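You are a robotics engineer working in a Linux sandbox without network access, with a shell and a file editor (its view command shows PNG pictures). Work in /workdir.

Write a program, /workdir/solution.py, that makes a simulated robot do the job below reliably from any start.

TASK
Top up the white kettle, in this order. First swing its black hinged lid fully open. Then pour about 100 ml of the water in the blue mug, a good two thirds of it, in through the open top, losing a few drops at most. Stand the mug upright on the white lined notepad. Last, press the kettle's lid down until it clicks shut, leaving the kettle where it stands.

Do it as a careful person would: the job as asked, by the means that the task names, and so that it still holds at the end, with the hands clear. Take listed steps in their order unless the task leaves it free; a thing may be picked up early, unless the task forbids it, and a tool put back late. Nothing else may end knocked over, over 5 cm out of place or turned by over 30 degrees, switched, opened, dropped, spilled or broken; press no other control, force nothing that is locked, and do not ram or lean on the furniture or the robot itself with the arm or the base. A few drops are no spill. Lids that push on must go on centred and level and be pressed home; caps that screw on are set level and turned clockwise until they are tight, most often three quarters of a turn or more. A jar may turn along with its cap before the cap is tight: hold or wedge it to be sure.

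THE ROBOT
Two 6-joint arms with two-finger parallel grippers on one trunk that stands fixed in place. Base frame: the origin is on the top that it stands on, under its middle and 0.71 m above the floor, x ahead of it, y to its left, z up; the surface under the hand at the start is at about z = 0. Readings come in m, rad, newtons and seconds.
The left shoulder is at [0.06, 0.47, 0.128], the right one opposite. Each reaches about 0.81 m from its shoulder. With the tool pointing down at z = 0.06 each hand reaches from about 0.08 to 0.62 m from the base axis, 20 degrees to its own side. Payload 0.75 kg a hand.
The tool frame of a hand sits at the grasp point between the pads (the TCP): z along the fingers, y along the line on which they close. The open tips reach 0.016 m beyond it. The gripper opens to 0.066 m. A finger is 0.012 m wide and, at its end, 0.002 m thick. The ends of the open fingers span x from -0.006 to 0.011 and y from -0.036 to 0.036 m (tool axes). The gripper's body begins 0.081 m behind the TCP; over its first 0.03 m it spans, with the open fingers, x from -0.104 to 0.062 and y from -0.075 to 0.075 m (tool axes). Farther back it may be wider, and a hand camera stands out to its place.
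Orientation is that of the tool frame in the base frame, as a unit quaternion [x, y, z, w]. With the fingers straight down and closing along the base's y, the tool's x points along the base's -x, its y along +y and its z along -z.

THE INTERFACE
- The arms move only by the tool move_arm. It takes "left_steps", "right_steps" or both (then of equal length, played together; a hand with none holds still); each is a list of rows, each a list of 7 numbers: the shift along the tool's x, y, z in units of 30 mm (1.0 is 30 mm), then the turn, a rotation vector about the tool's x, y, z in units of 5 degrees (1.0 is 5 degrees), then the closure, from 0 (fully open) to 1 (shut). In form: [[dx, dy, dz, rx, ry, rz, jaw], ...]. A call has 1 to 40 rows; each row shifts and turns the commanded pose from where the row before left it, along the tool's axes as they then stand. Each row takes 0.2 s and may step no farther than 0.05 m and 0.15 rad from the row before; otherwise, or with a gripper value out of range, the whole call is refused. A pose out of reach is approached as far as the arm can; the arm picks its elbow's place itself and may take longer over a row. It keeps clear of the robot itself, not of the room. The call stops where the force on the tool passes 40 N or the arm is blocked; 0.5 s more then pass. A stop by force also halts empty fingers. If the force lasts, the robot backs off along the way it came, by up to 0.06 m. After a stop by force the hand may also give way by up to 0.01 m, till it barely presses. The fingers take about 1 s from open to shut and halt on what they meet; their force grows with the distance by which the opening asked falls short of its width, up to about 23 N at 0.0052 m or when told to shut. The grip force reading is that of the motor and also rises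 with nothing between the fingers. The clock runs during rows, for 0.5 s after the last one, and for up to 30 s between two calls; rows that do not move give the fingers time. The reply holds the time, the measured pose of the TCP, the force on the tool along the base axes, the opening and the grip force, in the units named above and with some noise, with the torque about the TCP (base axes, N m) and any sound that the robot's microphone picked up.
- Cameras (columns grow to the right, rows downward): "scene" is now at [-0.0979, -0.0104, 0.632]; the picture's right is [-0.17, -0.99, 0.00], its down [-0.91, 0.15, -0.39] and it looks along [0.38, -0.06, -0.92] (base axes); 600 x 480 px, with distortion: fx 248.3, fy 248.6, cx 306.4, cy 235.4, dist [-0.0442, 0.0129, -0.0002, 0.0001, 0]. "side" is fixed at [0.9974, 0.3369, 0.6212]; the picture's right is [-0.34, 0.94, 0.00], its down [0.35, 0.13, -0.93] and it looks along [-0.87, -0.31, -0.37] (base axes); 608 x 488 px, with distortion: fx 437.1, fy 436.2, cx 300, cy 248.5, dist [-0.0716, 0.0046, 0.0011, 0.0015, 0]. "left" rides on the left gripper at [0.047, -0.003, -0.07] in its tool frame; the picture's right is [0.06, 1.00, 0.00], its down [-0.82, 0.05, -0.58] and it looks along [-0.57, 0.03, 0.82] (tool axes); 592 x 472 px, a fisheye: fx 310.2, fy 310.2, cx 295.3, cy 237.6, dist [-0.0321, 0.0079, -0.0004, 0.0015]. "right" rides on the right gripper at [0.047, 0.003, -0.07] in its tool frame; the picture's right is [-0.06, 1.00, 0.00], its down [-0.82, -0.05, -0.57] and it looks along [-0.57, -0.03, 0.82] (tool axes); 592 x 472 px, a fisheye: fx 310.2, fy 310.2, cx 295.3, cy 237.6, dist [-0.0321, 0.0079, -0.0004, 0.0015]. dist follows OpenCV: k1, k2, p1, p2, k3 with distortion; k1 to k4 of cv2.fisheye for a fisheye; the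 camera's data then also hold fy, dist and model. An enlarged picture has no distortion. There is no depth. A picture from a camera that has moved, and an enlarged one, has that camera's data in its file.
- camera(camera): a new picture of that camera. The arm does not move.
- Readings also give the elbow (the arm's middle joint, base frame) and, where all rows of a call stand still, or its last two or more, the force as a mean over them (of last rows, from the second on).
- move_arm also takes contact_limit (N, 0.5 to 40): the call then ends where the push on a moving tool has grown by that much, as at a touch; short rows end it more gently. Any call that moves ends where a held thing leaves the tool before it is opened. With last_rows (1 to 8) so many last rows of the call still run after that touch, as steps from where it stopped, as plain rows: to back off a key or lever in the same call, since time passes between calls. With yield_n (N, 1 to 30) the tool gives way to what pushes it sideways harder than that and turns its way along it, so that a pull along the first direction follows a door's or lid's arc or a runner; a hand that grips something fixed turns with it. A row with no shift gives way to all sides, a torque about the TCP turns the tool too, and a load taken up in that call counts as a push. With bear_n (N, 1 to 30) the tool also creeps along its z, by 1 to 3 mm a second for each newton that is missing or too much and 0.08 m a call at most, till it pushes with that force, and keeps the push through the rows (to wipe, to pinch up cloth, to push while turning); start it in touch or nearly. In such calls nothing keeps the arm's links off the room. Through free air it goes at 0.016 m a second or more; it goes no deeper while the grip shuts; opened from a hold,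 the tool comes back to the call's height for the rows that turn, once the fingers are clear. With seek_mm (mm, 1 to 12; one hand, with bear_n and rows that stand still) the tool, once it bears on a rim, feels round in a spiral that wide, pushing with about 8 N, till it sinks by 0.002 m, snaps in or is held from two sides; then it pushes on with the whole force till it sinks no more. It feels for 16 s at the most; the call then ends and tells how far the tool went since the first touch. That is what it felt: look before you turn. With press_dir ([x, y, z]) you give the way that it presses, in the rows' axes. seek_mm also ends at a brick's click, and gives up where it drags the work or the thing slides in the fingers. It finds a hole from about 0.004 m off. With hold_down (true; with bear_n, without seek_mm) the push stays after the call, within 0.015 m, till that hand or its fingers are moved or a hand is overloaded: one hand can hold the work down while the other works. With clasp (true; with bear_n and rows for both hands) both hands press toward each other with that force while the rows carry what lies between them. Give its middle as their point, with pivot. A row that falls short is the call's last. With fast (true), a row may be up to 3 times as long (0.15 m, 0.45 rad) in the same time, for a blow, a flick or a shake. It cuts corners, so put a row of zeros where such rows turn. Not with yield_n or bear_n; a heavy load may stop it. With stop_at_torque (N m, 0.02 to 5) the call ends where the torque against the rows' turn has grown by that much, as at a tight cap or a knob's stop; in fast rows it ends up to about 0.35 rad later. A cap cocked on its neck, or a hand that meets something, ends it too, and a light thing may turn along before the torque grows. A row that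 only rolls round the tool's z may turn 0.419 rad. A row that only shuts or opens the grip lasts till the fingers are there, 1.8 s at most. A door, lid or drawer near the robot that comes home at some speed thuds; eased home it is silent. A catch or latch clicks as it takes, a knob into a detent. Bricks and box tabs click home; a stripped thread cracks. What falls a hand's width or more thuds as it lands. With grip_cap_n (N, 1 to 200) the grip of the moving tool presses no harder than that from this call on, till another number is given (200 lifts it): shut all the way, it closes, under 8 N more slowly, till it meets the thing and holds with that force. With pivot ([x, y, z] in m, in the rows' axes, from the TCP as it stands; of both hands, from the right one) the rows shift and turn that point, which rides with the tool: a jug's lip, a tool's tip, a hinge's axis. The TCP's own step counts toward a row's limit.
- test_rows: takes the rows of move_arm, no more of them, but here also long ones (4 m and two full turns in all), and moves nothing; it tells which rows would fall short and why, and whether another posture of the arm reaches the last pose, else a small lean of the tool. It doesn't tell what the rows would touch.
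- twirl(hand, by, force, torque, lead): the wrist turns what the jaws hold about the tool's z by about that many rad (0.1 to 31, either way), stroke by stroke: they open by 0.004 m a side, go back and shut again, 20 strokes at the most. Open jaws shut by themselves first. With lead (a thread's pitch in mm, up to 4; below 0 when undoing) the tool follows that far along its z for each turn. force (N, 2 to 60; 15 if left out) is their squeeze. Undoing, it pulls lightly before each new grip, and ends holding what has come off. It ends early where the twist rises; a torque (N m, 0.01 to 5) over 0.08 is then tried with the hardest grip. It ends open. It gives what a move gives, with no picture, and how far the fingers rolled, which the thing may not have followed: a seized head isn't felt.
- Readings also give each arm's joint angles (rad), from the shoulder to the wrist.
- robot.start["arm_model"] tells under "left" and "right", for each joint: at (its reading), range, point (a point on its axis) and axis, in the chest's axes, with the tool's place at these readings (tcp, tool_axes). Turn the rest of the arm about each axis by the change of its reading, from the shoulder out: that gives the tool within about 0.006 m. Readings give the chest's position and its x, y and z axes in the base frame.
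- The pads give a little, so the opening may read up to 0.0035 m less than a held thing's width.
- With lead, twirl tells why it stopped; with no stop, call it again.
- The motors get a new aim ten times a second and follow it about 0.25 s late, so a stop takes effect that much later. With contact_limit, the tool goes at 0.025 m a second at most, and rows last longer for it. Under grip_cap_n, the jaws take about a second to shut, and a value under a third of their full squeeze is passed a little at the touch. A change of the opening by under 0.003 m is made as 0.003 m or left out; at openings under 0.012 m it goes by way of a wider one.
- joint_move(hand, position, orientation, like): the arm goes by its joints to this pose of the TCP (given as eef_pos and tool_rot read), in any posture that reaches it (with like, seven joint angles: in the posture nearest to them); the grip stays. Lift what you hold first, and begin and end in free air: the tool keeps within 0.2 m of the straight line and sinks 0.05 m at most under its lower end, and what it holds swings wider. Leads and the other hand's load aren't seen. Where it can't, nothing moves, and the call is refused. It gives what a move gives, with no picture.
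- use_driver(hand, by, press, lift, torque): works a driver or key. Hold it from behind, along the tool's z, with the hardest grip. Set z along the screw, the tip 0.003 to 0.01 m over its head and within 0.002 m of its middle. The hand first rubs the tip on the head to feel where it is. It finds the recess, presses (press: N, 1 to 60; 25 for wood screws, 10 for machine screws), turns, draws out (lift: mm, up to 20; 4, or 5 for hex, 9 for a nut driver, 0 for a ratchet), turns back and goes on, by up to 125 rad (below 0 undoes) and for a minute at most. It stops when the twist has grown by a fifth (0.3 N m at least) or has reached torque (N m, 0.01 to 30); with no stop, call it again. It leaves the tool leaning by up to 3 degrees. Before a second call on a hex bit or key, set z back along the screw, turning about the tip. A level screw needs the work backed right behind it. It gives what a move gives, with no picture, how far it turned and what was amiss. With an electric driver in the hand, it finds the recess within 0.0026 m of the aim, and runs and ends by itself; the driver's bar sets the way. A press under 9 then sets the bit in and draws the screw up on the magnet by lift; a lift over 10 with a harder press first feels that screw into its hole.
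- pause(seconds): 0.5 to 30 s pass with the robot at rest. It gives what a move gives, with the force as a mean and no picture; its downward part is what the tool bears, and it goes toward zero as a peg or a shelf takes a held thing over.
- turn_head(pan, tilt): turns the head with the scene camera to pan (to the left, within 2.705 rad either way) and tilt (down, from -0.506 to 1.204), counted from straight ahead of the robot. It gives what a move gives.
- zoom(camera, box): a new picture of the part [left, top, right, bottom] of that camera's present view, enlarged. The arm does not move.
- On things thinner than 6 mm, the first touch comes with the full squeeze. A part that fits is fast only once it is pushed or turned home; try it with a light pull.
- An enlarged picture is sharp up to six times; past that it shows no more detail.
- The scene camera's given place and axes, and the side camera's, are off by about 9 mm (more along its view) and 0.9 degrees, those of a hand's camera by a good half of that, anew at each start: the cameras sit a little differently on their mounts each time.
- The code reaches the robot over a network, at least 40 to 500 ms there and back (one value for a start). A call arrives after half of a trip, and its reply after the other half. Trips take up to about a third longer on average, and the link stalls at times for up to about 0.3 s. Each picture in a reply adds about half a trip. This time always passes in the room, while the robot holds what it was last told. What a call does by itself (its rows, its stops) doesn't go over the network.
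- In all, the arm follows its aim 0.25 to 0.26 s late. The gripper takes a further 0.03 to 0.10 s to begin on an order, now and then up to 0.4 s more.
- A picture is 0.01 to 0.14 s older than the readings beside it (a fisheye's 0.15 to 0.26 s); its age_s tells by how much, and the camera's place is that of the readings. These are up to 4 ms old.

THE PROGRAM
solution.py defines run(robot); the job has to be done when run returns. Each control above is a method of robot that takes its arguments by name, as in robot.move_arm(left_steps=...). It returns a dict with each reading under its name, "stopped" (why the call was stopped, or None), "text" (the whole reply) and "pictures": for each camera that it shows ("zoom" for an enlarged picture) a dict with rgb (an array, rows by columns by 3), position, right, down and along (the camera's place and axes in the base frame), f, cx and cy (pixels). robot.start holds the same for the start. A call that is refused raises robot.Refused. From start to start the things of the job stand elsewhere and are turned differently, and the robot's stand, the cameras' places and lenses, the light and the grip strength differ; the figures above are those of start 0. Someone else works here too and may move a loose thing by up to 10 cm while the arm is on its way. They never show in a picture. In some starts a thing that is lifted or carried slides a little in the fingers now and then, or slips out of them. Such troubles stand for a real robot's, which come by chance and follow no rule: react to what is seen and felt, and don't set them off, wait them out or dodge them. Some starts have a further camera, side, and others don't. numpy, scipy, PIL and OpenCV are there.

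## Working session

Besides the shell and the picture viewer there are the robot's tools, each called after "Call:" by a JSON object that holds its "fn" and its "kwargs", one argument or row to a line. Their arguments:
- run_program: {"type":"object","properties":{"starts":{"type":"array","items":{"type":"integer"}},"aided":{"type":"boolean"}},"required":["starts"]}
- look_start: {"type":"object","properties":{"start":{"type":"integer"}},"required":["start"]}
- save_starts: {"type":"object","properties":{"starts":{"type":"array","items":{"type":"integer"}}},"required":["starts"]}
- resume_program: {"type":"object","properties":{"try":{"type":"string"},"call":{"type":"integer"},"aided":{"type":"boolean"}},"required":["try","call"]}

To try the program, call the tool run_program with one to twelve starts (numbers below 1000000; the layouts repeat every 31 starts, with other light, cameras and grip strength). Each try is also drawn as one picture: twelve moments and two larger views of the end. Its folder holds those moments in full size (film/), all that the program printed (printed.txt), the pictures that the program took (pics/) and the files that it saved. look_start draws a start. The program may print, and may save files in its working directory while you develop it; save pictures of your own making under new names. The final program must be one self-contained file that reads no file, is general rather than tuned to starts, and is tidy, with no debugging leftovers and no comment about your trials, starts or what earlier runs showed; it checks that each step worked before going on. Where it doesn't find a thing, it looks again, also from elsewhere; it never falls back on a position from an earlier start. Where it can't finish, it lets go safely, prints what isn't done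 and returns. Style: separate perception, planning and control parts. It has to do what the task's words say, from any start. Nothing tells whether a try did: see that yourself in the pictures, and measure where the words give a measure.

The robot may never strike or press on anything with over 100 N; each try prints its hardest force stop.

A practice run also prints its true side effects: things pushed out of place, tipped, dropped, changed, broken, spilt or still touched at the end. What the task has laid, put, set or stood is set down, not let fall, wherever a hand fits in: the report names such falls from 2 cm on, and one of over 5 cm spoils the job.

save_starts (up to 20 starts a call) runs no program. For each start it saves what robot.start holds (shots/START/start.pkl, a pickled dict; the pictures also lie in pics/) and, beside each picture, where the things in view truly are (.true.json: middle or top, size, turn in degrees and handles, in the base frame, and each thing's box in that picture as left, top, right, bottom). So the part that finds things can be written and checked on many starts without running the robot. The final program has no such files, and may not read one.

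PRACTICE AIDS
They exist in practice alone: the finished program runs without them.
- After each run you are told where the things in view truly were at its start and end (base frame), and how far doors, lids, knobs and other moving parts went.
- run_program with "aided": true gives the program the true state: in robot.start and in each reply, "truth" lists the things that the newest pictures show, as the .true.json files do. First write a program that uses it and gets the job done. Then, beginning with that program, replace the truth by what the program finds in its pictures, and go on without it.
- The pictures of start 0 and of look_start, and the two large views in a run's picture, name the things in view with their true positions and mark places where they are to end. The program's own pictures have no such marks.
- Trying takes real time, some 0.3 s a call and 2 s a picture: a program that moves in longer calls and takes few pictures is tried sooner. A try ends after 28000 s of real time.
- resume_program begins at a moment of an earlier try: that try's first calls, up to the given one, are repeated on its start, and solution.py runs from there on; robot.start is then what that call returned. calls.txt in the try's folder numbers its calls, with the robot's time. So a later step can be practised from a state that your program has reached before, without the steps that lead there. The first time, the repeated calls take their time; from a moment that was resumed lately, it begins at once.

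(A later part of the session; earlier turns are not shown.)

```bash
    steps = [("find the things", job.take_stock), ("open the lid", job.open_lid), ("pour the water", job.pour_water),
             ("stand the mug on the pad", job.stand_mug), ("shut the lid", job.shut_lid), ("clear the hands", job.clear_away)]
    for number, (_, step) in enumerate(steps):
        if not attempt(job, step):
            attempt(job, job.let_go, tries=2)
            print("Not done: " + ", ".join(name for name, _ in steps[number:]))
            return
    print("Done.")
E
python - <<'E'
p='/workdir/src/d_survey.py'; s=open(p).read()
s=s[:s.index('    def find(')]+'''    def observe_loosely(self, view, name):
        """The same for a thing that may have been nudged."""
        before = self.snapshot()
        self.loosen(name, on_table(0.008, 5))
        if not self.observe(view, name):
            self.restore(before)
            return False
        return True

    def find(self, view, name, spots, lids=None):
        """Seeks a standing thing on these spots, however it is turned. Tells whether it is there."""
        before, best = self.snapshot(), (0.0, None, None)
        self.anchors.pop(name, None)
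        self.mask(view, name)
        for self.lid in lids or [self.lid]:
            for place in likely_places(view, self.shape(name), spots):
                self.put(name, place, on_table(0.015, 9))
                fit, _ = self.fit(view, self.shape(name), lambda state: self.place(name, state))
                score = fit.good * contrast(view, edges_for(view, self.shape(name), fit.pose), fit.pose, 0.003)
                if score > best[0]:
                    best = (score, standing(fit.pose, place[2, 3]), self.lid)
        if best[1] is not None:
            self.lid = best[2]
            self.put(name, best[1], on_table(0.03, 9))
            if self.observe(view, name):
                return True
        self.restore(before)
        return False

'''+s[s.index('    def snapshot'):]
s=s.replace('''        if name not in self.anchors:
            return
        away = {other: np.linalg.norm(carry(self.place(other), MIDDLE[other]) - view.eye) for other in self.anchors}
        for other, hulls in (("mug", MUG_HULLS), ("kettle", kettle_hulls(self.lid))):
            if other in away and other != name and (name == "pad" or away[other] < away[name]):
''','''        away = {other: np.linalg.norm(carry(self.place(other), MIDDLE[other]) - view.eye) for other in self.anchors}
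        for other, hulls in (("mug", MUG_HULLS), ("kettle", kettle_hulls(self.lid))):
            in_front = name in ("pad", "table") or away.get(other, 0) < away.get(name, 0) or (other == "mug" and self.holder)
            if other in away and other != name and in_front:
''')
open(p,'w').write(s)
p='/workdir/src/d_water.py'; s=open(p).read()
s=s.replace("the water in the mug, and the lid's angle","the water in the mug, the lid's angle and bare spots on the table")
s+='''def clutter_on(view, spots):
    """How uneven the table looks round each spot; what is hidden counts as rather uneven."""
    patch = np.concatenate([radius * heading(all_round(24)) for radius in (0.015, 0.03, 0.045, 0.06)])
    pixels = view.project(spots[:, None] + patch)
    shown, uneven = view.shows(pixels), 0.0
    for image in view.channels:
        values = sample(image, pixels)
        uneven = uneven + np.maximum(values - np.median(values[shown]), 0)
    return np.sort(np.where(shown, uneven, 1.0), 1)[:, -6:].mean(1)


'''
open(p,'w').write(s)
E
cat > exp/devhook.py <<'E'


# ---------------- development hook ----------------
import time as _time, pickle as _pickle
_LOG=[]; _T={}; _CLOCK=[0]; np.set_printoptions(suppress=True,linewidth=200)
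def _fmt(d): return np.round(np.r_[d[:3]*1000,np.degrees(d[3:])],1)
class _Proxy:
    def __init__(s,r): s._r=r; s.start=r.start; s.Refused=r.Refused; s.n=0
    def __getattr__(s,k):
        def f(**kw):
            r=getattr(s._r,k)(**kw); s.n+=1; _CLOCK[0]=r.get('clock',_CLOCK[0]); _T['n']=s.n
            if r.get('pictures'): _T['truth']={t['name']:t for t in r.get('truth') or []}; _T['pic']=list(r['pictures'].values())[0]
            for l in r['text'].splitlines():
                if l.startswith('heard') or 'short' in l or 'stopped' in l: print('     !',s.n,l[:200])
            return r
        return f
def _wrap(cls,name,post):
    f=getattr(cls,name)
    def g(s,*a,**k):
        out=f(s,*a,**k); post(s,out,*a,**k); return out
    setattr(cls,name,g)
def _obs(S,ok,view,name):
    f=S.last; T=_T.get('truth',{}); o=''; P=S.place(name)
    t=T.get({'pad':'scribble pad'}.get(name,name))
    if t:
        o=f"err {np.round((carry(P,{'mug':[0.019,0,0.0475],'kettle':[0.028,0,0.098],'pad':[0,0,0.005]}[name])-t['centre'])*1000,1)} tilt {tilt_of(P)/DEG:.1f}/{t['tilt']}"
        if name=='kettle' and 'kettle lid' in T: o+=f" yaw {wrap(bearing(P[:3,0])-t['yaw']*DEG)/DEG:.1f} lid {T['kettle lid']['now']} at {t['centre'][:2]} {t['yaw']}"
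    if name=='mug' and S.holder: g=S.grip(); o+=f" grip r{radius_of(g[:3,3])*1000:.1f} z{g[2,3]*1000:.1f} lean{(np.pi-tilt_of(g))/DEG:.1f}"
    print(f"  {_T.get('n',0)} t{_CLOCK[0]:.0f} {view.name} {name} {'ok' if ok else 'NO'} {f.share:.2f} n{f.count} h{f.handle_share if f.handle_share is None else round(f.handle_share,2)} {o}")
    _LOG.append(dict(n=_T.get('n',0),cam=view.name,name=name,ok=ok,pose=view.pose,place=P,fit=f.pose,lid=S.lid,hidden=np.packbits(view.hidden>0),pic={k:v for k,v in _T.get('pic',{}).items()},truth=T,holder=S.holder,gap=dict(S.gap)))
_wrap(Survey,'observe',_obs)
def _mv(A,out,way,pace,touching=False):
    d=difference(tool_at(A.shoulder,np.reshape(way,(-1,6))[-1]),A.tool)
    if VERBOSE or np.linalg.norm(d[:3])>0.008: print(f"    {_T['n']} mv {A.hand[0]} {pace[0]} {'T' if touching else ''} {_fmt(d)}")
_wrap(Arm,'move',_mv)
_wrap(Arm,'set_fingers',lambda A,out,*a,**k:print('    fingers',A.hand,a,out))
for _n in ('water_seen','lid_angle_seen'):
    def _mk(f,n):
        def g(*a):
            o=f(*a); print('   ',n,o if n[0]=='w' else o/DEG); return o
        return g
    globals()[_n]=_mk(globals()[_n],_n)
def _announce(name):
    f=getattr(Job,name)
    def g(s,*a,**k):
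        extra=''
        if name=='swing_lid': extra=str({k:round(v/DEG) for k,v in vars(a[1]).items()})
        if name=='tip': p=a[1]; extra=f'lip {wrap(p.lip)/DEG:.0f} askew {wrap(p.lip-bearing(s.survey.grip()[:3,3])-np.pi)/DEG:.0f} way {p.way/DEG:.0f} {p.short} {p.aside} to {a[2]/DEG:.1f}'
        print(f"== {name} {a[0].hand if a and isinstance(a[0],Arm) else ''} {extra} cpu {_time.process_time():.0f}"); o=f(s,*a,**k)
        if name=='tip': print('   reached',round(o/DEG,2),'holds',round(water_below(MUG_HEIGHT,o),1))
        return o
    g.__name__=name; setattr(Job,name,g)
for _n in 'take_stock open_lid pour_water stand_mug shut_lid take_mug pass_mug set_down tip swing_lid let_go'.split(): _announce(_n)
_run=run
VERBOSE=True
def run(robot):
    try: _run(_Proxy(robot))
    finally:
        print('clock',_CLOCK[0],'cpu',_time.process_time()); _pickle.dump(_LOG,open('log.pkl','wb'))
E
cat > build.sh <<'E'
#!/bin/bash
cd /workdir; cat src/*.py "$@" > solution.py; python -m py_compile solution.py && wc -l solution.py
E
chmod +x build.sh; ./build.sh exp/devhook.py; ls src; python tile.py 3 600 shots/{1,10,12}/pics/000_scene.png shots/{1,10,12}/pics/000_side.png
```

```text
1731 solution.py
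a_geometry.py
b_kinematics.py
b_solids.py
c_camera.py
c_outlines.py
d_survey.py
d_water.py
e_room.py
f_plans.py
g_control.py
h_job.py
```

View /workdir/view/t.png

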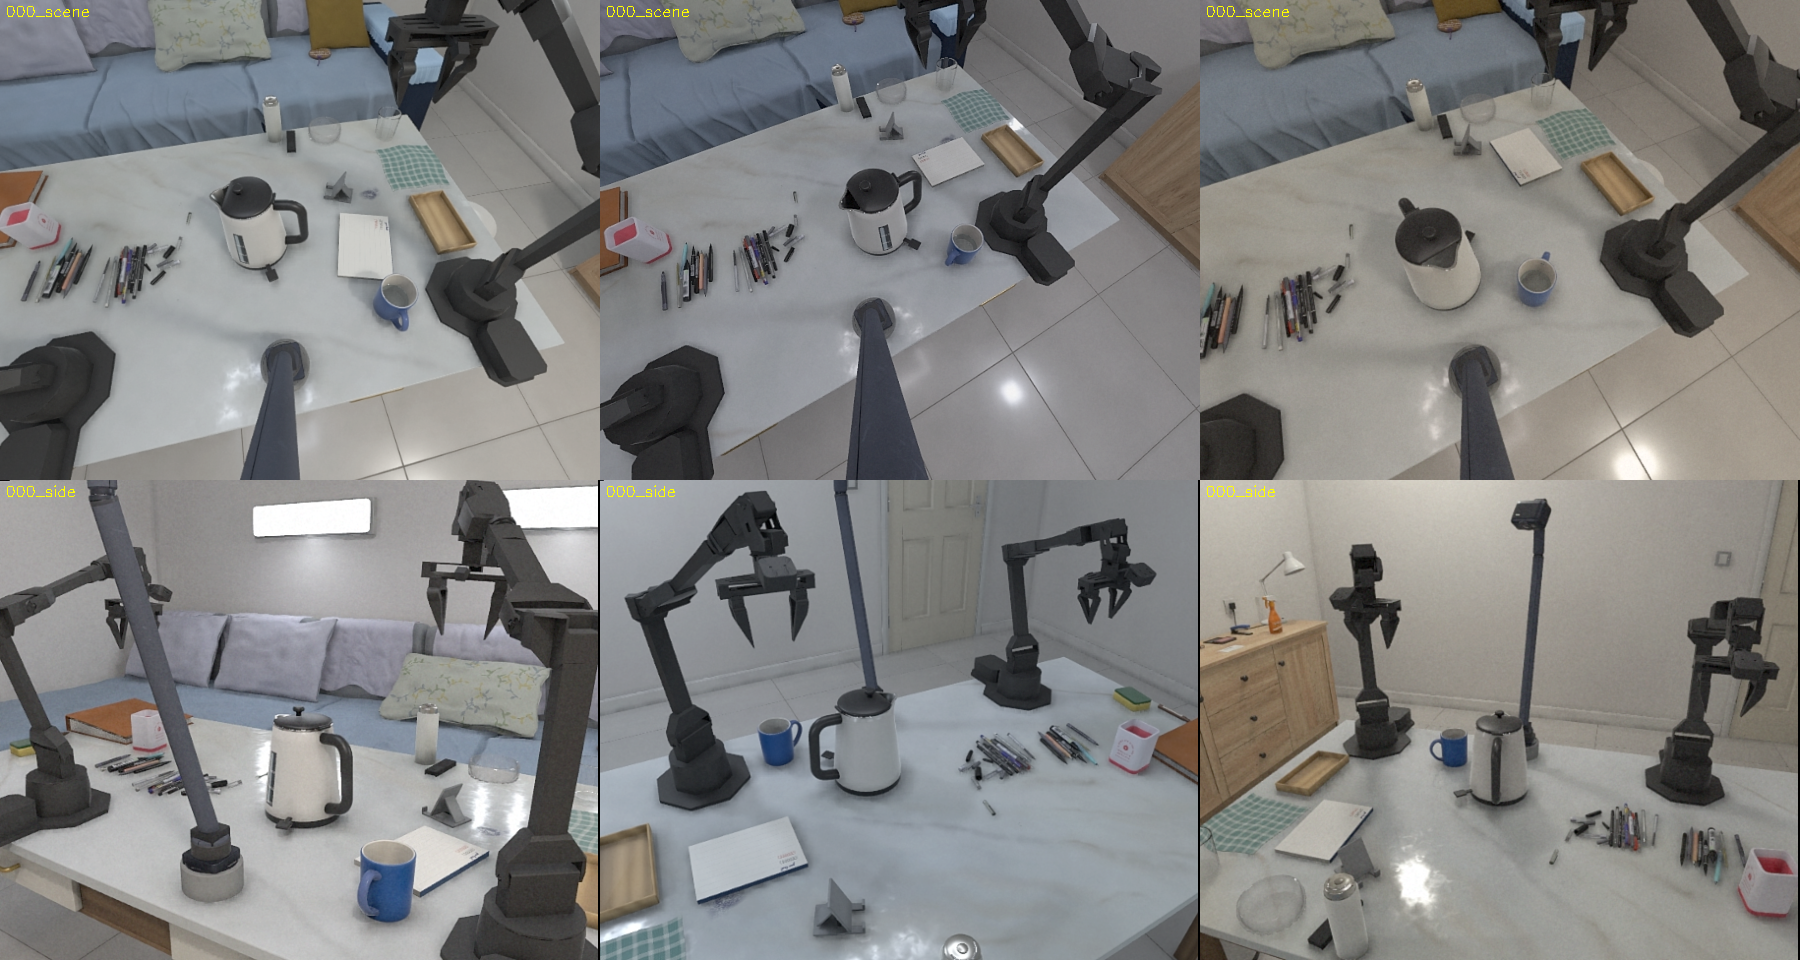

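```bash
cd /workdir; cat build.sh; wc -l src/*.py exp/devhook.py; cat src/a_geometry.py src/b_kinematics.py src/b_solids.py
```

```text
#!/bin/bash
cd /workdir; cat src/*.py "$@" > solution.py; python -m py_compile solution.py && wc -l solution.py
  101 src/a_geometry.py
   47 src/b_kinematics.py
   97 src/b_solids.py
  224 src/c_camera.py
  128 src/c_outlines.py
  187 src/d_survey.py
   63 src/d_water.py
   82 src/e_room.py
  153 src/f_plans.py
  144 src/g_control.py
  446 src/h_job.py
   59 exp/devhook.py
 1731 total
import copy

import cv2
import numpy as np
from scipy.ndimage import uniform_filter1d
from scipy.spatial.transform import Rotation

# =====================================================================================
# Geometry. A pose is a 4 x 4 matrix; most helpers also take stacks of them.
# =====================================================================================

X, Y, Z = np.eye(3)
DEG = np.pi / 180


def unit(v):
    return v / (np.linalg.norm(v, axis=-1, keepdims=True) + 1e-12)


def wrap(angle):
    return (angle + np.pi) % (2 * np.pi) - np.pi


def heading(angle):
    """The level direction with this bearing."""
    angle = np.asarray(angle, float)
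    return np.stack([np.cos(angle), np.sin(angle), 0 * angle], -1)


def bearing(v):
    return np.arctan2(v[..., 1], v[..., 0])


def pose(shift=(0, 0, 0), turn=(0, 0, 0)):
    """The pose with this origin and this rotation vector."""
    shift, turn = np.broadcast_arrays(np.asarray(shift, float), np.asarray(turn, float))
    out = np.zeros(shift.shape[:-1] + (4, 4))
    rot = Rotation.from_rotvec(turn.reshape(-1, 3).copy()).as_matrix()
    out[..., :3, :3] = rot.reshape(shift.shape + (3,))
    out[..., :3, 3] = shift
    out[..., 3, 3] = 1
    return out


def spin(axis, angle, about=(0, 0, 0)):
    """The turn by an angle about an axis through a point."""
    about = np.asarray(about, float)
    return pose(about, np.asarray(angle, float)[..., None] * axis) @ pose(-about)


def inverse(t):
    out = np.zeros_like(t)
    out[..., :3, :3] = np.swapaxes(t[..., :3, :3], -1, -2)
    out[..., :3, 3] = -np.einsum("...ji,...j->...i", t[..., :3, :3], t[..., :3, 3])
    out[..., 3, 3] = 1
    return out


def carry(t, points):
    """Points (n x 3, or a single one) of a frame, as seen from outside it."""
    points = np.asarray(points, float)
    if points.ndim == 1:
        return t[..., :3, :3] @ points + t[..., :3, 3]
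    return points @ np.swapaxes(t[..., :3, :3], -1, -2) + t[..., None, :3, 3]


def turn_of(t):
    return Rotation.from_matrix(t[..., :3, :3].reshape(-1, 3, 3)).as_rotvec().reshape(t.shape[:-2] + (3,))


def nudged(t, step):
    """The pose shifted by step[:3] and turned by step[3:] about its origin, in outer axes."""
    step = np.asarray(step, float)
    return pose(t[:3, 3] + step[..., :3], step[..., 3:]) @ pose(-t[:3, 3]) @ t


def difference(a, b):
    """The step that nudges pose a to pose b."""
    return np.concatenate([b[..., :3, 3] - a[..., :3, 3], turn_of(b @ inverse(a))], -1)


def distance(a, b):
    """How far apart two poses are: (metres, radians)."""
    step = difference(a, b)
    return np.linalg.norm(step[..., :3], axis=-1), np.linalg.norm(step[..., 3:], axis=-1)


def stepped(step):
    """The pose with the origin step[:3] and the rotation vector step[3:]."""
    return pose(step[..., :3], step[..., 3:])


def tilt_of(t):
    return np.arccos(np.clip(t[..., 2, 2], -1, 1))


def standing(t, height=0.0):
    """The upright pose at this height with the same place and bearing."""
    return pose([t[0, 3], t[1, 3], height], Z * np.arctan2(t[1, 0] - t[0, 1], t[0, 0] + t[1, 1]))


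# =====================================================================================
# The arms' kinematics. Joints: waist, shoulder, elbow, forearm roll, wrist pitch, roll.
# =====================================================================================

HANDS = ("left", "right")
SHOULDER = {"left": np.array([0.06, 0.47, 0.128]), "right": np.array([0.06, -0.47, 0.128])}
UPPER_ARM, FOREARM, HAND = np.array([0.06, 0.0, 0.3]), 0.3, 0.2
OPEN = 0.066  # the fingers' widest gap
LOWEST = np.array([-3.054, -1.815, 0.035, -3.054, -1.833, -3.054])
HIGHEST = np.array([3.054, 1.222, 3.107, 3.054, 2.199, 3.054])


def links(shoulder, joints):
    """The poses of the upper arm, the forearm and the tool."""
    q = np.moveaxis(np.asarray(joints, float), -1, 0)[..., None]
    upper = pose(shoulder, q[0] * Z) @ pose(turn=q[1] * Y)
    fore = upper @ pose(UPPER_ARM, q[2] * Y) @ pose(turn=q[3] * Z)
    return upper, fore, fore @ pose(FOREARM * Z, q[4] * Y) @ pose(HAND * Z, q[5] * Z)


def tool_at(shoulder, joints):
    return links(shoulder, joints)[2]


def joints_for(shoulder, tool):
    """The joints that put the tool at a pose, or stretch toward it."""
    wrist = carry(tool, -HAND * Z) - shoulder
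    upper, lean = np.linalg.norm(UPPER_ARM), np.arctan2(UPPER_ARM[0], UPPER_ARM[2])
    elbow = np.arccos(np.clip(((wrist**2).sum(-1) - upper**2 - FOREARM**2) / (2 * upper * FOREARM), -1, 1))
    rise = np.arctan2(np.hypot(wrist[..., 0], wrist[..., 1]), wrist[..., 2])
    rise -= np.arctan2(FOREARM * np.sin(elbow), upper + FOREARM * np.cos(elbow))
    m = inverse(spin(Z, bearing(wrist)) @ spin(Y, rise + elbow)) @ tool
    return np.stack([bearing(wrist), rise - lean, elbow + lean,
                     bearing(m[..., :3, 2]), tilt_of(m), np.arctan2(m[..., 2, 1], -m[..., 2, 0])], -1)


def joints_along(shoulder, tools):
    """The joints along paths of poses (the last stacking axis), with no jumps in the rolls."""
    return np.unwrap(joints_for(shoulder, tools), axis=-2)


def freedom(joints):
    """The angle left to the nearest joint limit, straight elbow or straight wrist."""
    limits = np.minimum(joints - LOWEST, HIGHEST - joints).min(-1)
    return np.minimum(limits, np.minimum(joints[..., 2] - 0.45, joints[..., 4] - 0.2))


# =====================================================================================
# The things' shapes. Each frame stands on the table under the thing's axis, x toward its handle.
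# =====================================================================================

MUG_HEIGHT, MUG_RADIUS = 0.095, 0.039
MUG_HANDLE = np.insert([(0.043, 0.0785), (0.050, 0.081), (0.057, 0.080), (0.064, 0.075), (0.069, 0.067),
                        (0.071, 0.058), (0.070, 0.049), (0.066, 0.040), (0.060, 0.032), (0.052, 0.025),
                        (0.044, 0.021)], 1, 0, axis=1)
KETTLE_HEIGHT = 0.196
HINGE, KNOB = np.array([0.0585, 0, 0.199]), np.array([-0.016, 0, 0.222])
LID_OPEN = 82 * DEG
PAD_SIZE = np.array([0.2, 0.14, 0.01])


def lid_at(angle):
    return spin(Y, angle, HINGE)


def corner(a, b):
    """The signed distance from a solid bounded by two faces at right angles, given theirs."""
    return np.hypot(np.maximum(a, 0), np.maximum(b, 0)) + np.minimum(np.maximum(a, b), 0)


def radius_of(p):
    return np.hypot(p[..., 0], p[..., 1])


def from_rod(p, a, b):
    a, along = np.asarray(a, float), np.subtract(b, a)
    share = np.clip((p - a) @ along / (along @ along), 0, 1)
    return np.linalg.norm(p - a - share[..., None] * along, axis=-1)


def from_kettle_body(p):
    wall = radius_of(p) - np.interp(p[..., 2], [0.03, KETTLE_HEIGHT], [0.078, 0.058])
    spout = 0.5 * (-0.082 - p[..., 0]) + 0.8 * np.abs(p[..., 1]) + 0.35 * (KETTLE_HEIGHT - p[..., 2]) - 0.003
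    return corner(np.minimum(wall, np.maximum(spout, np.maximum(p[..., 0], -0.082 - p[..., 0]))), p[..., 2] - KETTLE_HEIGHT)


def from_kettle_handle(p):
    loop = corner(np.abs(p[..., 0] - 0.05) - 0.045, np.abs(p[..., 2] - 0.11) - 0.043) - 0.028
    return np.where(p[..., 0] > 0.03, np.hypot(loop, p[..., 1]) - 0.012, np.linalg.norm(p - [0.06, 0, 0.11], axis=-1))


def from_lid(p):
    """The signed distance from the lid with its knob, in the frame that swings with it."""
    r, z = radius_of(p), p[..., 2]
    dome = 0.21 - 0.01 * np.minimum(r / 0.057, 1) ** 2
    plate = corner(np.maximum(r - 0.057, -0.041 - p[..., 0]), np.maximum(0.195 - z, z - dome))
    return np.minimum(plate, corner(radius_of(p - KNOB) - 0.0115, np.abs(z - 0.217) - 0.01))


def from_mug(p):
    body = corner(radius_of(p) - MUG_RADIUS, p[..., 2] - MUG_HEIGHT)
    return np.minimum(body, from_rod(p, (0.05, 0, 0.04), (0.05, 0, 0.06)) - 0.028)


def from_robot(p):
    """The signed distance from the camera mast and the arms' pedestals."""
    mast = np.minimum(from_rod(p, (0, 0, 0.07), (-0.165, 0, 0.58)) - 0.024, corner(radius_of(p) - 0.05, p[..., 2] - 0.075))
    mirrored = np.stack([p[..., 0], np.abs(p[..., 1]), p[..., 2]], -1)
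    return np.minimum(mast, corner(radius_of(mirrored - SHOULDER["left"]) - 0.08, p[..., 2] - 0.2))


def balls(points, radius):
    points = np.reshape(points, (-1, 3))
    return np.c_[points, np.full(len(points), radius)]


def carry_balls(t, spheres):
    points = carry(t, spheres[:, :3])
    return np.concatenate([points, np.broadcast_to(spheres[:, 3:], points.shape[:-1] + (1,))], -1)


def finger_balls(gap):
    return np.array([(x, side * (gap / 2 + y), z, r) for side in (1, -1) for x, y, z, r in [
        (0.005, 0.002, 0.011, 0.006), (0.003, 0.004, 0, 0.009), (0.002, 0.007, -0.015, 0.014),
        (0, 0.012, -0.035, 0.021), (0, 0.015, -0.06, 0.028)]])


GRIPPER_BALLS = np.r_[
    balls([(x, y, -0.096) for x in (-0.012, 0.012) for y in np.linspace(-0.064, 0.064, 6)], 0.018),
    [(0.05, 0, -0.085, 0.018), (0.035, 0, -0.105, 0.016), (-0.022, 0, -0.125, 0.03), (-0.06, 0, -0.125, 0.023),
     (-0.1, 0, -0.116, 0.036), (0, 0, -0.16, 0.034), (0, 0, -0.2, 0.036)]]
FOREARM_BALLS = balls(np.linspace(0, 0.25, 6)[:, None] * Z, 0.04)
UPPER_ARM_BALLS = balls(np.linspace(0.2, 0.3, 2)[:, None] * Z, 0.04)
MUG_BALLS = np.r_[
    balls([0.033 * heading(np.arange(12) * 30 * DEG) + z * Z for z in np.linspace(0.005, 0.09, 5)], 0.006)]
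MUG_HANDLE_BALLS = balls(MUG_HANDLE[1::2], 0.008)


def arm_balls(shoulder, joints, tool_balls):
    upper, fore, tool = links(shoulder, joints)
    return np.concatenate([carry_balls(upper, UPPER_ARM_BALLS), carry_balls(fore, FOREARM_BALLS),
                           carry_balls(tool, np.r_[GRIPPER_BALLS, tool_balls])], -2)
```

```bash
cd /workdir; cat src/c_camera.py src/c_outlines.py
```

```text
# =====================================================================================
# Perception: cameras, and fitting the outline of a known shape to a picture
# =====================================================================================

BLUE, DARK = 0, 1  # the picture channels in which edges are sought


class View:
    """A picture together with its camera."""

    def __init__(self, picture):
        self.rgb = picture["rgb"]
        self.size = np.array(self.rgb.shape[1::-1])
        axes = np.stack([picture["right"], picture["down"], picture["along"]], 1)
        self.pose = pose(picture["position"], Rotation.from_matrix(axes).as_rotvec())
        self.focal = np.array([picture["f"], picture.get("fy", picture["f"])])
        self.centre = np.array([picture["cx"], picture["cy"]])
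        self.dist = picture.get("dist")
        self.fisheye = picture.get("model") == "fisheye"
        self.uncover()
        smooth = cv2.GaussianBlur(self.rgb.astype(np.float32), (0, 0), 0.8)
        red, blue = smooth[..., 0], smooth[..., 2]
        grey = smooth.mean(2)
        self.channels = [(blue - red) / (blue + red + 20) / 0.12, -grey / np.float32(0.17 * np.percentile(grey, 85) + 1)]

    @property
    def eye(self):
        return self.pose[:3, 3]

    def project(self, points):
        local = (np.asarray(points, float) - self.eye) @ self.pose[:3, :3]
        k = self.dist
        if self.fisheye:
            r = radius_of(local) + 1e-9
            a = np.arctan2(r, local[..., 2])
            gain = a * np.polyval([k[3], k[2], k[1], k[0], 1], a * a) / r
            return local[..., :2] * gain[..., None] * self.focal + self.centre
        flat = local[..., :2] / np.maximum(local[..., 2:], 1e-3)
        if k is not None:
            x, y = flat[..., 0], flat[..., 1]
            r2 = np.minimum(x * x + y * y, 4.0)
            gain = np.polyval([k[4], k[1], k[0], 1], r2)
            flat = np.stack([x * gain + 2 * k[2] * x * y + k[3] * (r2 + 2 * x * x),
                             y * gain + 2 * k[3] * x * y + k[2] * (r2 + 2 * y * y)], -1)
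        return flat * self.focal + self.centre

    def uncover(self):
        """Marks nothing as hidden but a fisheye's blind corners."""
        rows, columns = np.indices(self.rgb.shape[:2])
        corners = np.hypot(columns - self.centre[0], rows - self.centre[1]) > self.focal[0]
        self.hidden = (corners & self.fisheye).astype(np.float32)

    def hide(self, points):
        """Marks the convex hull of the points as blocking the sight."""
        points = points[carry(inverse(self.pose), points)[:, 2] > (-0.05 if self.fisheye else 0.01)]
        if len(points) < 3:
            return
        hull = cv2.convexHull(np.clip(self.project(points), -3000, 3000).astype(np.int32))
        cv2.fillConvexPoly(self.hidden, hull, 1)
        cv2.polylines(self.hidden, [hull], True, 1, 7)

    def hide_balls(self, spheres):
        ring = heading(np.arange(12) * 30 * DEG) @ self.pose[:3, :3].T
        for sphere in spheres:
            self.hide(sphere[:3] + 1.15 * sphere[3] * ring)

    def shows(self, pixels, margin=3):
        inside = ((pixels > margin) & (pixels < self.size - 1 - margin)).all(-1)
        return inside & (sample(self.hidden, pixels) < 0.5)

    def values(self, channel, pixels):
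        """Channel values at pixels; the last axis but one runs along the channel numbers."""
        out = np.zeros(pixels.shape[:-1], np.float32)
        for number, image in enumerate(self.channels):
            mine = channel == number
            if mine.any():
                out[..., mine] = sample(image, pixels[..., mine, :])
        return out


def sample(image, pixels):
    grid = np.clip(pixels, -1e4, 1e4).astype(np.float32).reshape(-1, pixels.shape[-2], 2)
    out = cv2.remap(image, grid[..., 0], grid[..., 1], cv2.INTER_LINEAR, borderMode=cv2.BORDER_REPLICATE)
    return out.reshape(pixels.shape[:-1] + image.shape[2:])


class Edges:
    """Points on the edges that a thing shows to an eye, in the thing's own frame.

    Each has a tangent and a normal that points to the side where its channel is lower."""

    def __init__(self, eye):
        self.eye = eye
        self.point = self.tangent = self.normal = np.zeros((0, 3))
        self.channel, self.handle = np.zeros(0, int), np.zeros(0, bool)

    def add(self, channel, centre, tangent, side, radius=0.0, keep=None, handle=False):
        """Adds the silhouette, on the given side, of a tube along the centre points."""
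        tangent = unit(np.broadcast_to(tangent, centre.shape))
        sight = self.eye - centre
        sight = sight - tangent * (sight * tangent).sum(1, keepdims=True)
        normal = np.cross(tangent, unit(sight))
        normal *= np.where((normal * side).sum(1, keepdims=True) < 0, -1, 1)
        radius = np.reshape(radius, (-1, 1))
        lean = np.minimum(radius / np.linalg.norm(sight, axis=1, keepdims=True), 0.99)
        point = centre + radius * (normal * np.sqrt(1 - lean**2) + unit(sight) * lean)
        seen = np.ones(len(point), bool) if keep is None else keep(point, normal)
        self.point = np.r_[self.point, point[seen]]
        self.tangent = np.r_[self.tangent, tangent[seen]]
        self.normal = np.r_[self.normal, normal[seen]]
        self.channel = np.r_[self.channel, np.full(seen.sum(), channel)]
        self.handle = np.r_[self.handle, np.full(seen.sum(), handle)]

    def add_arc(self, channel, radius, height, bearings, side=(1, 0), tube=0.0, frame=np.eye(4), keep=None):
        """Adds part of a ring round the frame's z axis; side is (outward, upward)."""
        out, up = heading(bearings) @ frame[:3, :3].T, frame[:3, 2]
        centre = frame[:3, 3] + out * radius + up * height
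        self.add(channel, centre, np.cross(up, out), side[0] * out + side[1] * up, tube, keep)

    def add_handle(self, channel, centre, radius, keep):
        """Adds both silhouettes of a bent tube."""
        tangent = np.gradient(centre, axis=0)
        for side in (1, -1):
            self.add(channel, centre, tangent, side * np.cross(tangent, self.eye - centre), radius, keep, handle=True)

    def rays(self, points, lengths):
        """Samples along the lines of sight through the points, by their way toward the eye."""
        return points + lengths[:, None, None] * unit(self.eye - points)


def edges_for(view, shape, where):
    return shape(carry(inverse(where), view.eye))


def contrast(view, edges, poses, reach, stride=1):
    """How well the picture agrees with the edges at each of the poses, from -1 to 1."""
    point, normal, channel = edges.point[::stride], edges.normal[::stride], edges.channel[::stride]
    inner = view.project(carry(poses, point - reach * normal))
    outer = view.project(carry(poses, point + reach * normal))
    step = np.tanh(view.values(channel, inner) - view.values(channel, outer))
    return (step * (view.shows(inner) & view.shows(outer))).mean(-1)


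def search(view, shape, guess, doubt, count=600):
    """Random search round a guess for the pose at which a shape's outline stands out most.

    doubt is the covariance of the step from the guess to the truth."""
    rng = np.random.default_rng(0)
    root = np.linalg.cholesky(doubt)
    draws = np.r_[np.zeros((1, 6)), rng.normal(size=(3 * count, 6))]
    for reach in (0.012, 0.009, 0.007, 0.005, 0.004, 0.003, 0.002, 0.0015, 0.001):
        edges = edges_for(view, shape, nudged(guess, root @ draws[0]))
        score = contrast(view, edges, nudged(guess, draws @ root.T), reach) - 0.003 * (draws**2).sum(1)
        elite = draws[np.argsort(-score)[:30]]
        picks = rng.integers(0, len(elite), (3, count))
        scale = root.T @ np.diag((reach * np.repeat([0.4, 8], 3)) ** -2.0) @ root
        jitter = rng.normal(size=(count, 6)) @ np.linalg.inv(np.linalg.cholesky(scale + np.eye(6)))
        draws = np.r_[elite, elite[picks[0] // 2] + 0.5 * (elite[picks[1]] - elite[picks[2]]) + jitter]
    return nudged(guess, root @ draws[0])


def locate_edges(view, edges, where, span):
    """Looks across each edge point. Returns pixels, unit normals, offsets found and their validity."""
    pixel = view.project(carry(where, edges.point))
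    along = unit(view.project(carry(where, edges.point + 1e-4 * edges.tangent)) - pixel)
    across = along[:, ::-1] * [1, -1]
    outward = view.project(carry(where, edges.point + 1e-4 * edges.normal)) - pixel
    across *= np.where((across * outward).sum(1, keepdims=True) < 0, -1, 1)
    offsets = np.arange(-span - 1, span + 1.01, 0.5)
    profile = view.values(edges.channel, pixel + offsets[:, None, None] * across)
    drop, offsets = profile[:-4] - profile[4:], offsets[2:-2]
    best = np.argmax(drop * (1 - 0.6 * (offsets[:, None] / span) ** 2), 0).clip(1, len(offsets) - 2)
    before, peak, after = (drop[best + k, np.arange(len(best))] for k in (-1, 0, 1))
    found = offsets[best] + np.clip(0.25 * (before - after) / np.minimum(before - 2 * peak + after, -1e-6), -0.5, 0.5)
    valid = (peak > 0.15) & view.shows(pixel) & view.shows(pixel + found[:, None] * across)
    return pixel, across, found, valid


class Fit:
    """A fitted pose with its covariance. Of the edge points in sight, hits tells which lie on true edges."""

    def __init__(self, where, doubt, hits, handle):
        self.pose, self.doubt = where, doubt
        self.count, self.share = hits.sum(), hits.sum() / max(len(hits), 1)
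        self.handle_share = hits[handle].mean() if handle.sum() >= 8 else None
        self.good = self.count >= 30 and self.share >= 0.6 and (self.handle_share is None or self.handle_share >= 0.4)


def fit_shape(view, shape, guess, doubt):
    """Finds a shape's outline near a guess and pulls it onto the picture's edges."""
    where, sureness = search(view, shape, guess, doubt), np.linalg.inv(doubt)
    for span in (8, 6, 4, 3, 3):
        edges = edges_for(view, shape, where)
        pixel, across, found, valid = locate_edges(view, edges, where, span)
        moved = view.project(carry(nudged(where, np.eye(6) * 1e-5), edges.point))
        slope = ((moved - pixel) * across).sum(-1).T / 1e-5
        step, off = np.zeros(6), difference(guess, where)
        for scale in np.array([1.0, 0.6, 0.4, 0.3, 0.3]) * span:
            weight = 0.3 * valid / (1 + ((found - slope @ step) / scale) ** 2) ** 2
            normal = (slope.T * weight) @ slope + sureness
            step = np.linalg.solve(normal, (slope.T * weight) @ found - sureness @ off)
        where = nudged(where, step)
    tolerance = 1.0 + 0.0005 * view.focal[0] / np.linalg.norm(carry(where, edges.point) - view.eye, axis=1)
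    hits, shown = valid & (np.abs(found - slope @ step) < tolerance), view.shows(pixel)
    return Fit(where, np.linalg.inv(normal), hits[shown], edges.handle[shown])


def likely_places(view, shape, spots, count=5):
    """The upright poses on these spots at which a shape's outline stands out most, best first."""
    poses = pose(spots[:, None], np.arange(24)[:, None] * 15 * DEG * Z).reshape(-1, 4, 4)
    eyes = carry(inverse(poses), view.eye)
    cells = np.round(eyes[:, :2] / (0.25 * view.eye[2])) @ [1, 1000]
    score = np.zeros(len(poses))
    for cell in np.unique(cells):
        mine = np.flatnonzero(cells == cell)
        score[mine] = contrast(view, shape(eyes[mine].mean(0)), poses[mine], 0.009, stride=2)
    places = []
    for _ in range(count):
        places.append(poses[np.argmax(score)])
        apart, turned = distance(places[-1], poses)
        score[(apart < 0.04) & (turned < 0.6)] = -1
    return places


# =====================================================================================
# Perception: the outlines of the things. A shape turns an eye's place into Edges.
# =====================================================================================

FINGER_HULL = np.array([(0, 0, 0.016), (0.011, 0, 0.016), (0.0095, 0.003, 0.016), (0.016, 0.017, -0.015),
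                        (0.022, 0.04, -0.033), (0.03, 0.045, -0.05), (0.03, 0, -0.05), (-0.03, 0, -0.058),
                        (-0.03, 0.045, -0.058), (-0.017, 0.002, -0.03)])


def all_round(count):
    return np.linspace(0, 2 * np.pi, count, endpoint=False)


def hoops(*rings):
    """Points on level rings, each given by its radius and height."""
    return np.concatenate([radius * heading(all_round(16)) + height * Z for radius, height in rings])


MUG_HULLS = [hoops((0.038, 0), (0.04, MUG_HEIGHT)), np.r_[MUG_HANDLE * [1.1, 1, 1] + 0.009 * Y, MUG_HANDLE * [1.1, 1, 1] - 0.009 * Y]]


def kettle_hulls(lid_angle):
    handle = kettle_handle_line() * [1.1, 1, 1.06]
    return [np.r_[hoops((0.079, 0), (0.059, KETTLE_HEIGHT)), [(-0.08, 0, KETTLE_HEIGHT)]],
            np.r_[handle + 0.012 * Y, handle - 0.012 * Y], carry(lid_at(lid_angle), hoops((0.058, 0.195), (0.03, 0.225)))]


def mirrored(points, gap):
    """Points of a finger, for both fingers."""
    return [(points + Y * gap / 2) * [1, side, 1] for side in (1, -1)]


def finger_shape(gap):
    lines = [((0.0095, 0.002, 0.016), (0.0157, 0.0154, -0.015), 14, X + Z),
             ((0, 0, 0.016), (-0.0171, 0.0047, -0.03), 16, -Y), ((0.011, 0, 0.016), (0, 0, 0.016), 4, -Y)]

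    def shape(eye):
        edges = Edges(eye)
        for first, last, count, side in lines:
            for line, flip in zip(mirrored(np.linspace(first, last, count + 2)[1:-1], gap), (1, -1)):
                edges.add(DARK, line, line[-1] - line[0], side * [1, flip, 1])
        return edges

    return shape


def mug_shape(eye):
    edges, near = Edges(eye), bearing(eye)
    edges.add_arc(BLUE, 0.0374, MUG_HEIGHT, all_round(60), side=(-1, 0))
    if radius_of(eye) > 0.045:
        z = np.linspace(0.012, 0.088, 16)
        for side in (1, -1):
            edges.add(BLUE, z[:, None] * Z, Z, heading(near + side * np.pi / 2), 0.0369 + 0.022 * z)
        front = np.linspace(-0.8, 0.8, 20) * np.arccos(0.037 / radius_of(eye))
        edges.add_arc(BLUE, 0.034, 0.0057, near + front, side=(1, -1), tube=0.003)

    def beside_body(points, _):
        rays = edges.rays(points, np.arange(-0.12, 0.12, 0.004))
        return ((radius_of(rays) > 0.041) | (np.abs(rays[..., 2] - 0.0475) > 0.049)).all(0)

    handle = MUG_HANDLE[1:-1]
    across = unit(np.cross(np.gradient(handle, axis=0), eye - handle))
    edges.add_handle(BLUE, handle, np.hypot(0.007 * across[:, 1], 0.004 * np.hypot(across[:, 0], across[:, 2])), beside_body)
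    return edges


def kettle_handle_line():
    bend = np.linspace(0, np.pi / 2, 5)
    line = np.r_[np.linspace([0.069, 0.179], [0.0934, 0.179], 3, endpoint=False),
                 [0.0934, 0.1523] + 0.0267 * np.c_[np.sin(bend), np.cos(bend)],
                 np.linspace([0.1201, 0.1523], [0.1248, 0.0759], 9)[1:-1],
                 [0.0908, 0.0759] + 0.034 * np.c_[np.cos(bend), -np.sin(bend)], [[0.086, 0.0419]]]
    return np.insert(line, 1, 0, axis=1)


def kettle_shape(lid_angle, body=True):
    """The black parts of the kettle, with the lid at this angle; or of the lid alone."""
    lid, handle = lid_at(lid_angle), kettle_handle_line()

    def shape(eye):
        edges = Edges(eye)

        def against_light(points, normals, margin=0.0025, mouth_is_dark=True):
            """Whether the edge is in sight, with nothing black beside it."""
            beside = points + margin * normals
            rays = edges.rays(beside, np.arange(-0.15, 0.15, 0.0025))
            dark = ((from_lid(carry(inverse(lid), rays)) < 0) | (from_kettle_handle(rays) < 0)).any(0)
            if mouth_is_dark and eye[2] > KETTLE_HEIGHT + 0.001:
                hit = beside + (eye - beside) * (0.195 - beside[:, 2:]) / (eye[2] - beside[:, 2:])
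                dark |= (radius_of(hit) < 0.054) | (radius_of(hit + 0.05 * X) < 0.025)
            return ~dark & (from_kettle_body(edges.rays(points, np.arange(0.008, 0.2, 0.004))) > -0.002).all(0)

        rim = np.linspace(-2.33, 2.33, 50)
        edges.add_arc(DARK, 0.055, 0.1982, rim, tube=0.0035, frame=lid, keep=against_light)
        edges.add_arc(DARK, 0.038, 0.2069, all_round(20), (0.2, 1), frame=lid, keep=against_light)
        edges.add_arc(DARK, 0.006, 0.2213, all_round(16), (1, 0.5), 0.0055, lid @ pose(-0.015 * X), against_light)
        if lid_angle > 0.5:
            edges.add_arc(DARK, 0.053, 0.1937, rim[::2], (1, -1), frame=lid, keep=against_light)
            cut = carry(lid, np.linspace([-0.0435, -0.033, 0.2], [-0.0435, 0.033, 0.2], 10))
            edges.add(DARK, cut, Y, -lid[:3, 0], keep=against_light)
        if not body:
            return edges
        rise = unit(eye - KETTLE_HEIGHT * Z)[2]
        if rise > 0.3:
            turns = all_round(64)
            spout = 0.0201 * np.exp(-(np.abs(turns - np.pi) / 0.309) ** 1.91)
            mouth = heading(turns) * (0.0552 + spout)[:, None] + 0.1954 * Z
            edges.add(DARK, mouth, np.roll(mouth, -1, 0) - np.roll(mouth, 1, 0), heading(turns),
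                      keep=lambda p, n: against_light(p, n, mouth_is_dark=False) & ((p[:, 0] < -0.046) | (lid_angle > 0.5)))
        edges.add_handle(DARK, handle, np.linspace(0.0115, 0.0105, len(handle)), lambda p, n: against_light(p, n, 0.005))
        if unit(eye - 0.077 * heading(bearing(eye)))[2] < 0.93:
            front = bearing(eye) + np.linspace(-1.1, 1.1, 20)
            edges.add_arc(DARK, 0.076, 0.001, front, (1, -1), keep=against_light)
            edges.add_arc(DARK, 0.0775, 0.0186, front, (-1, 1), keep=against_light)
        return edges

    return shape


def pad_shape(eye):
    """The edges of the top sheet, which is lighter than what lies round it."""
    edges = Edges(eye)
    corners = np.array([(1, 1, 2), (-1, 1, 2), (-1, -1, 2), (1, -1, 2)]) * PAD_SIZE / 2
    for first, last in zip(corners, np.roll(corners, 1, 0)):
        edges.add(DARK, np.linspace(first, last, 24)[2:-2], last - first, -(first + last) * [1, 1, 0])
    return edges
```

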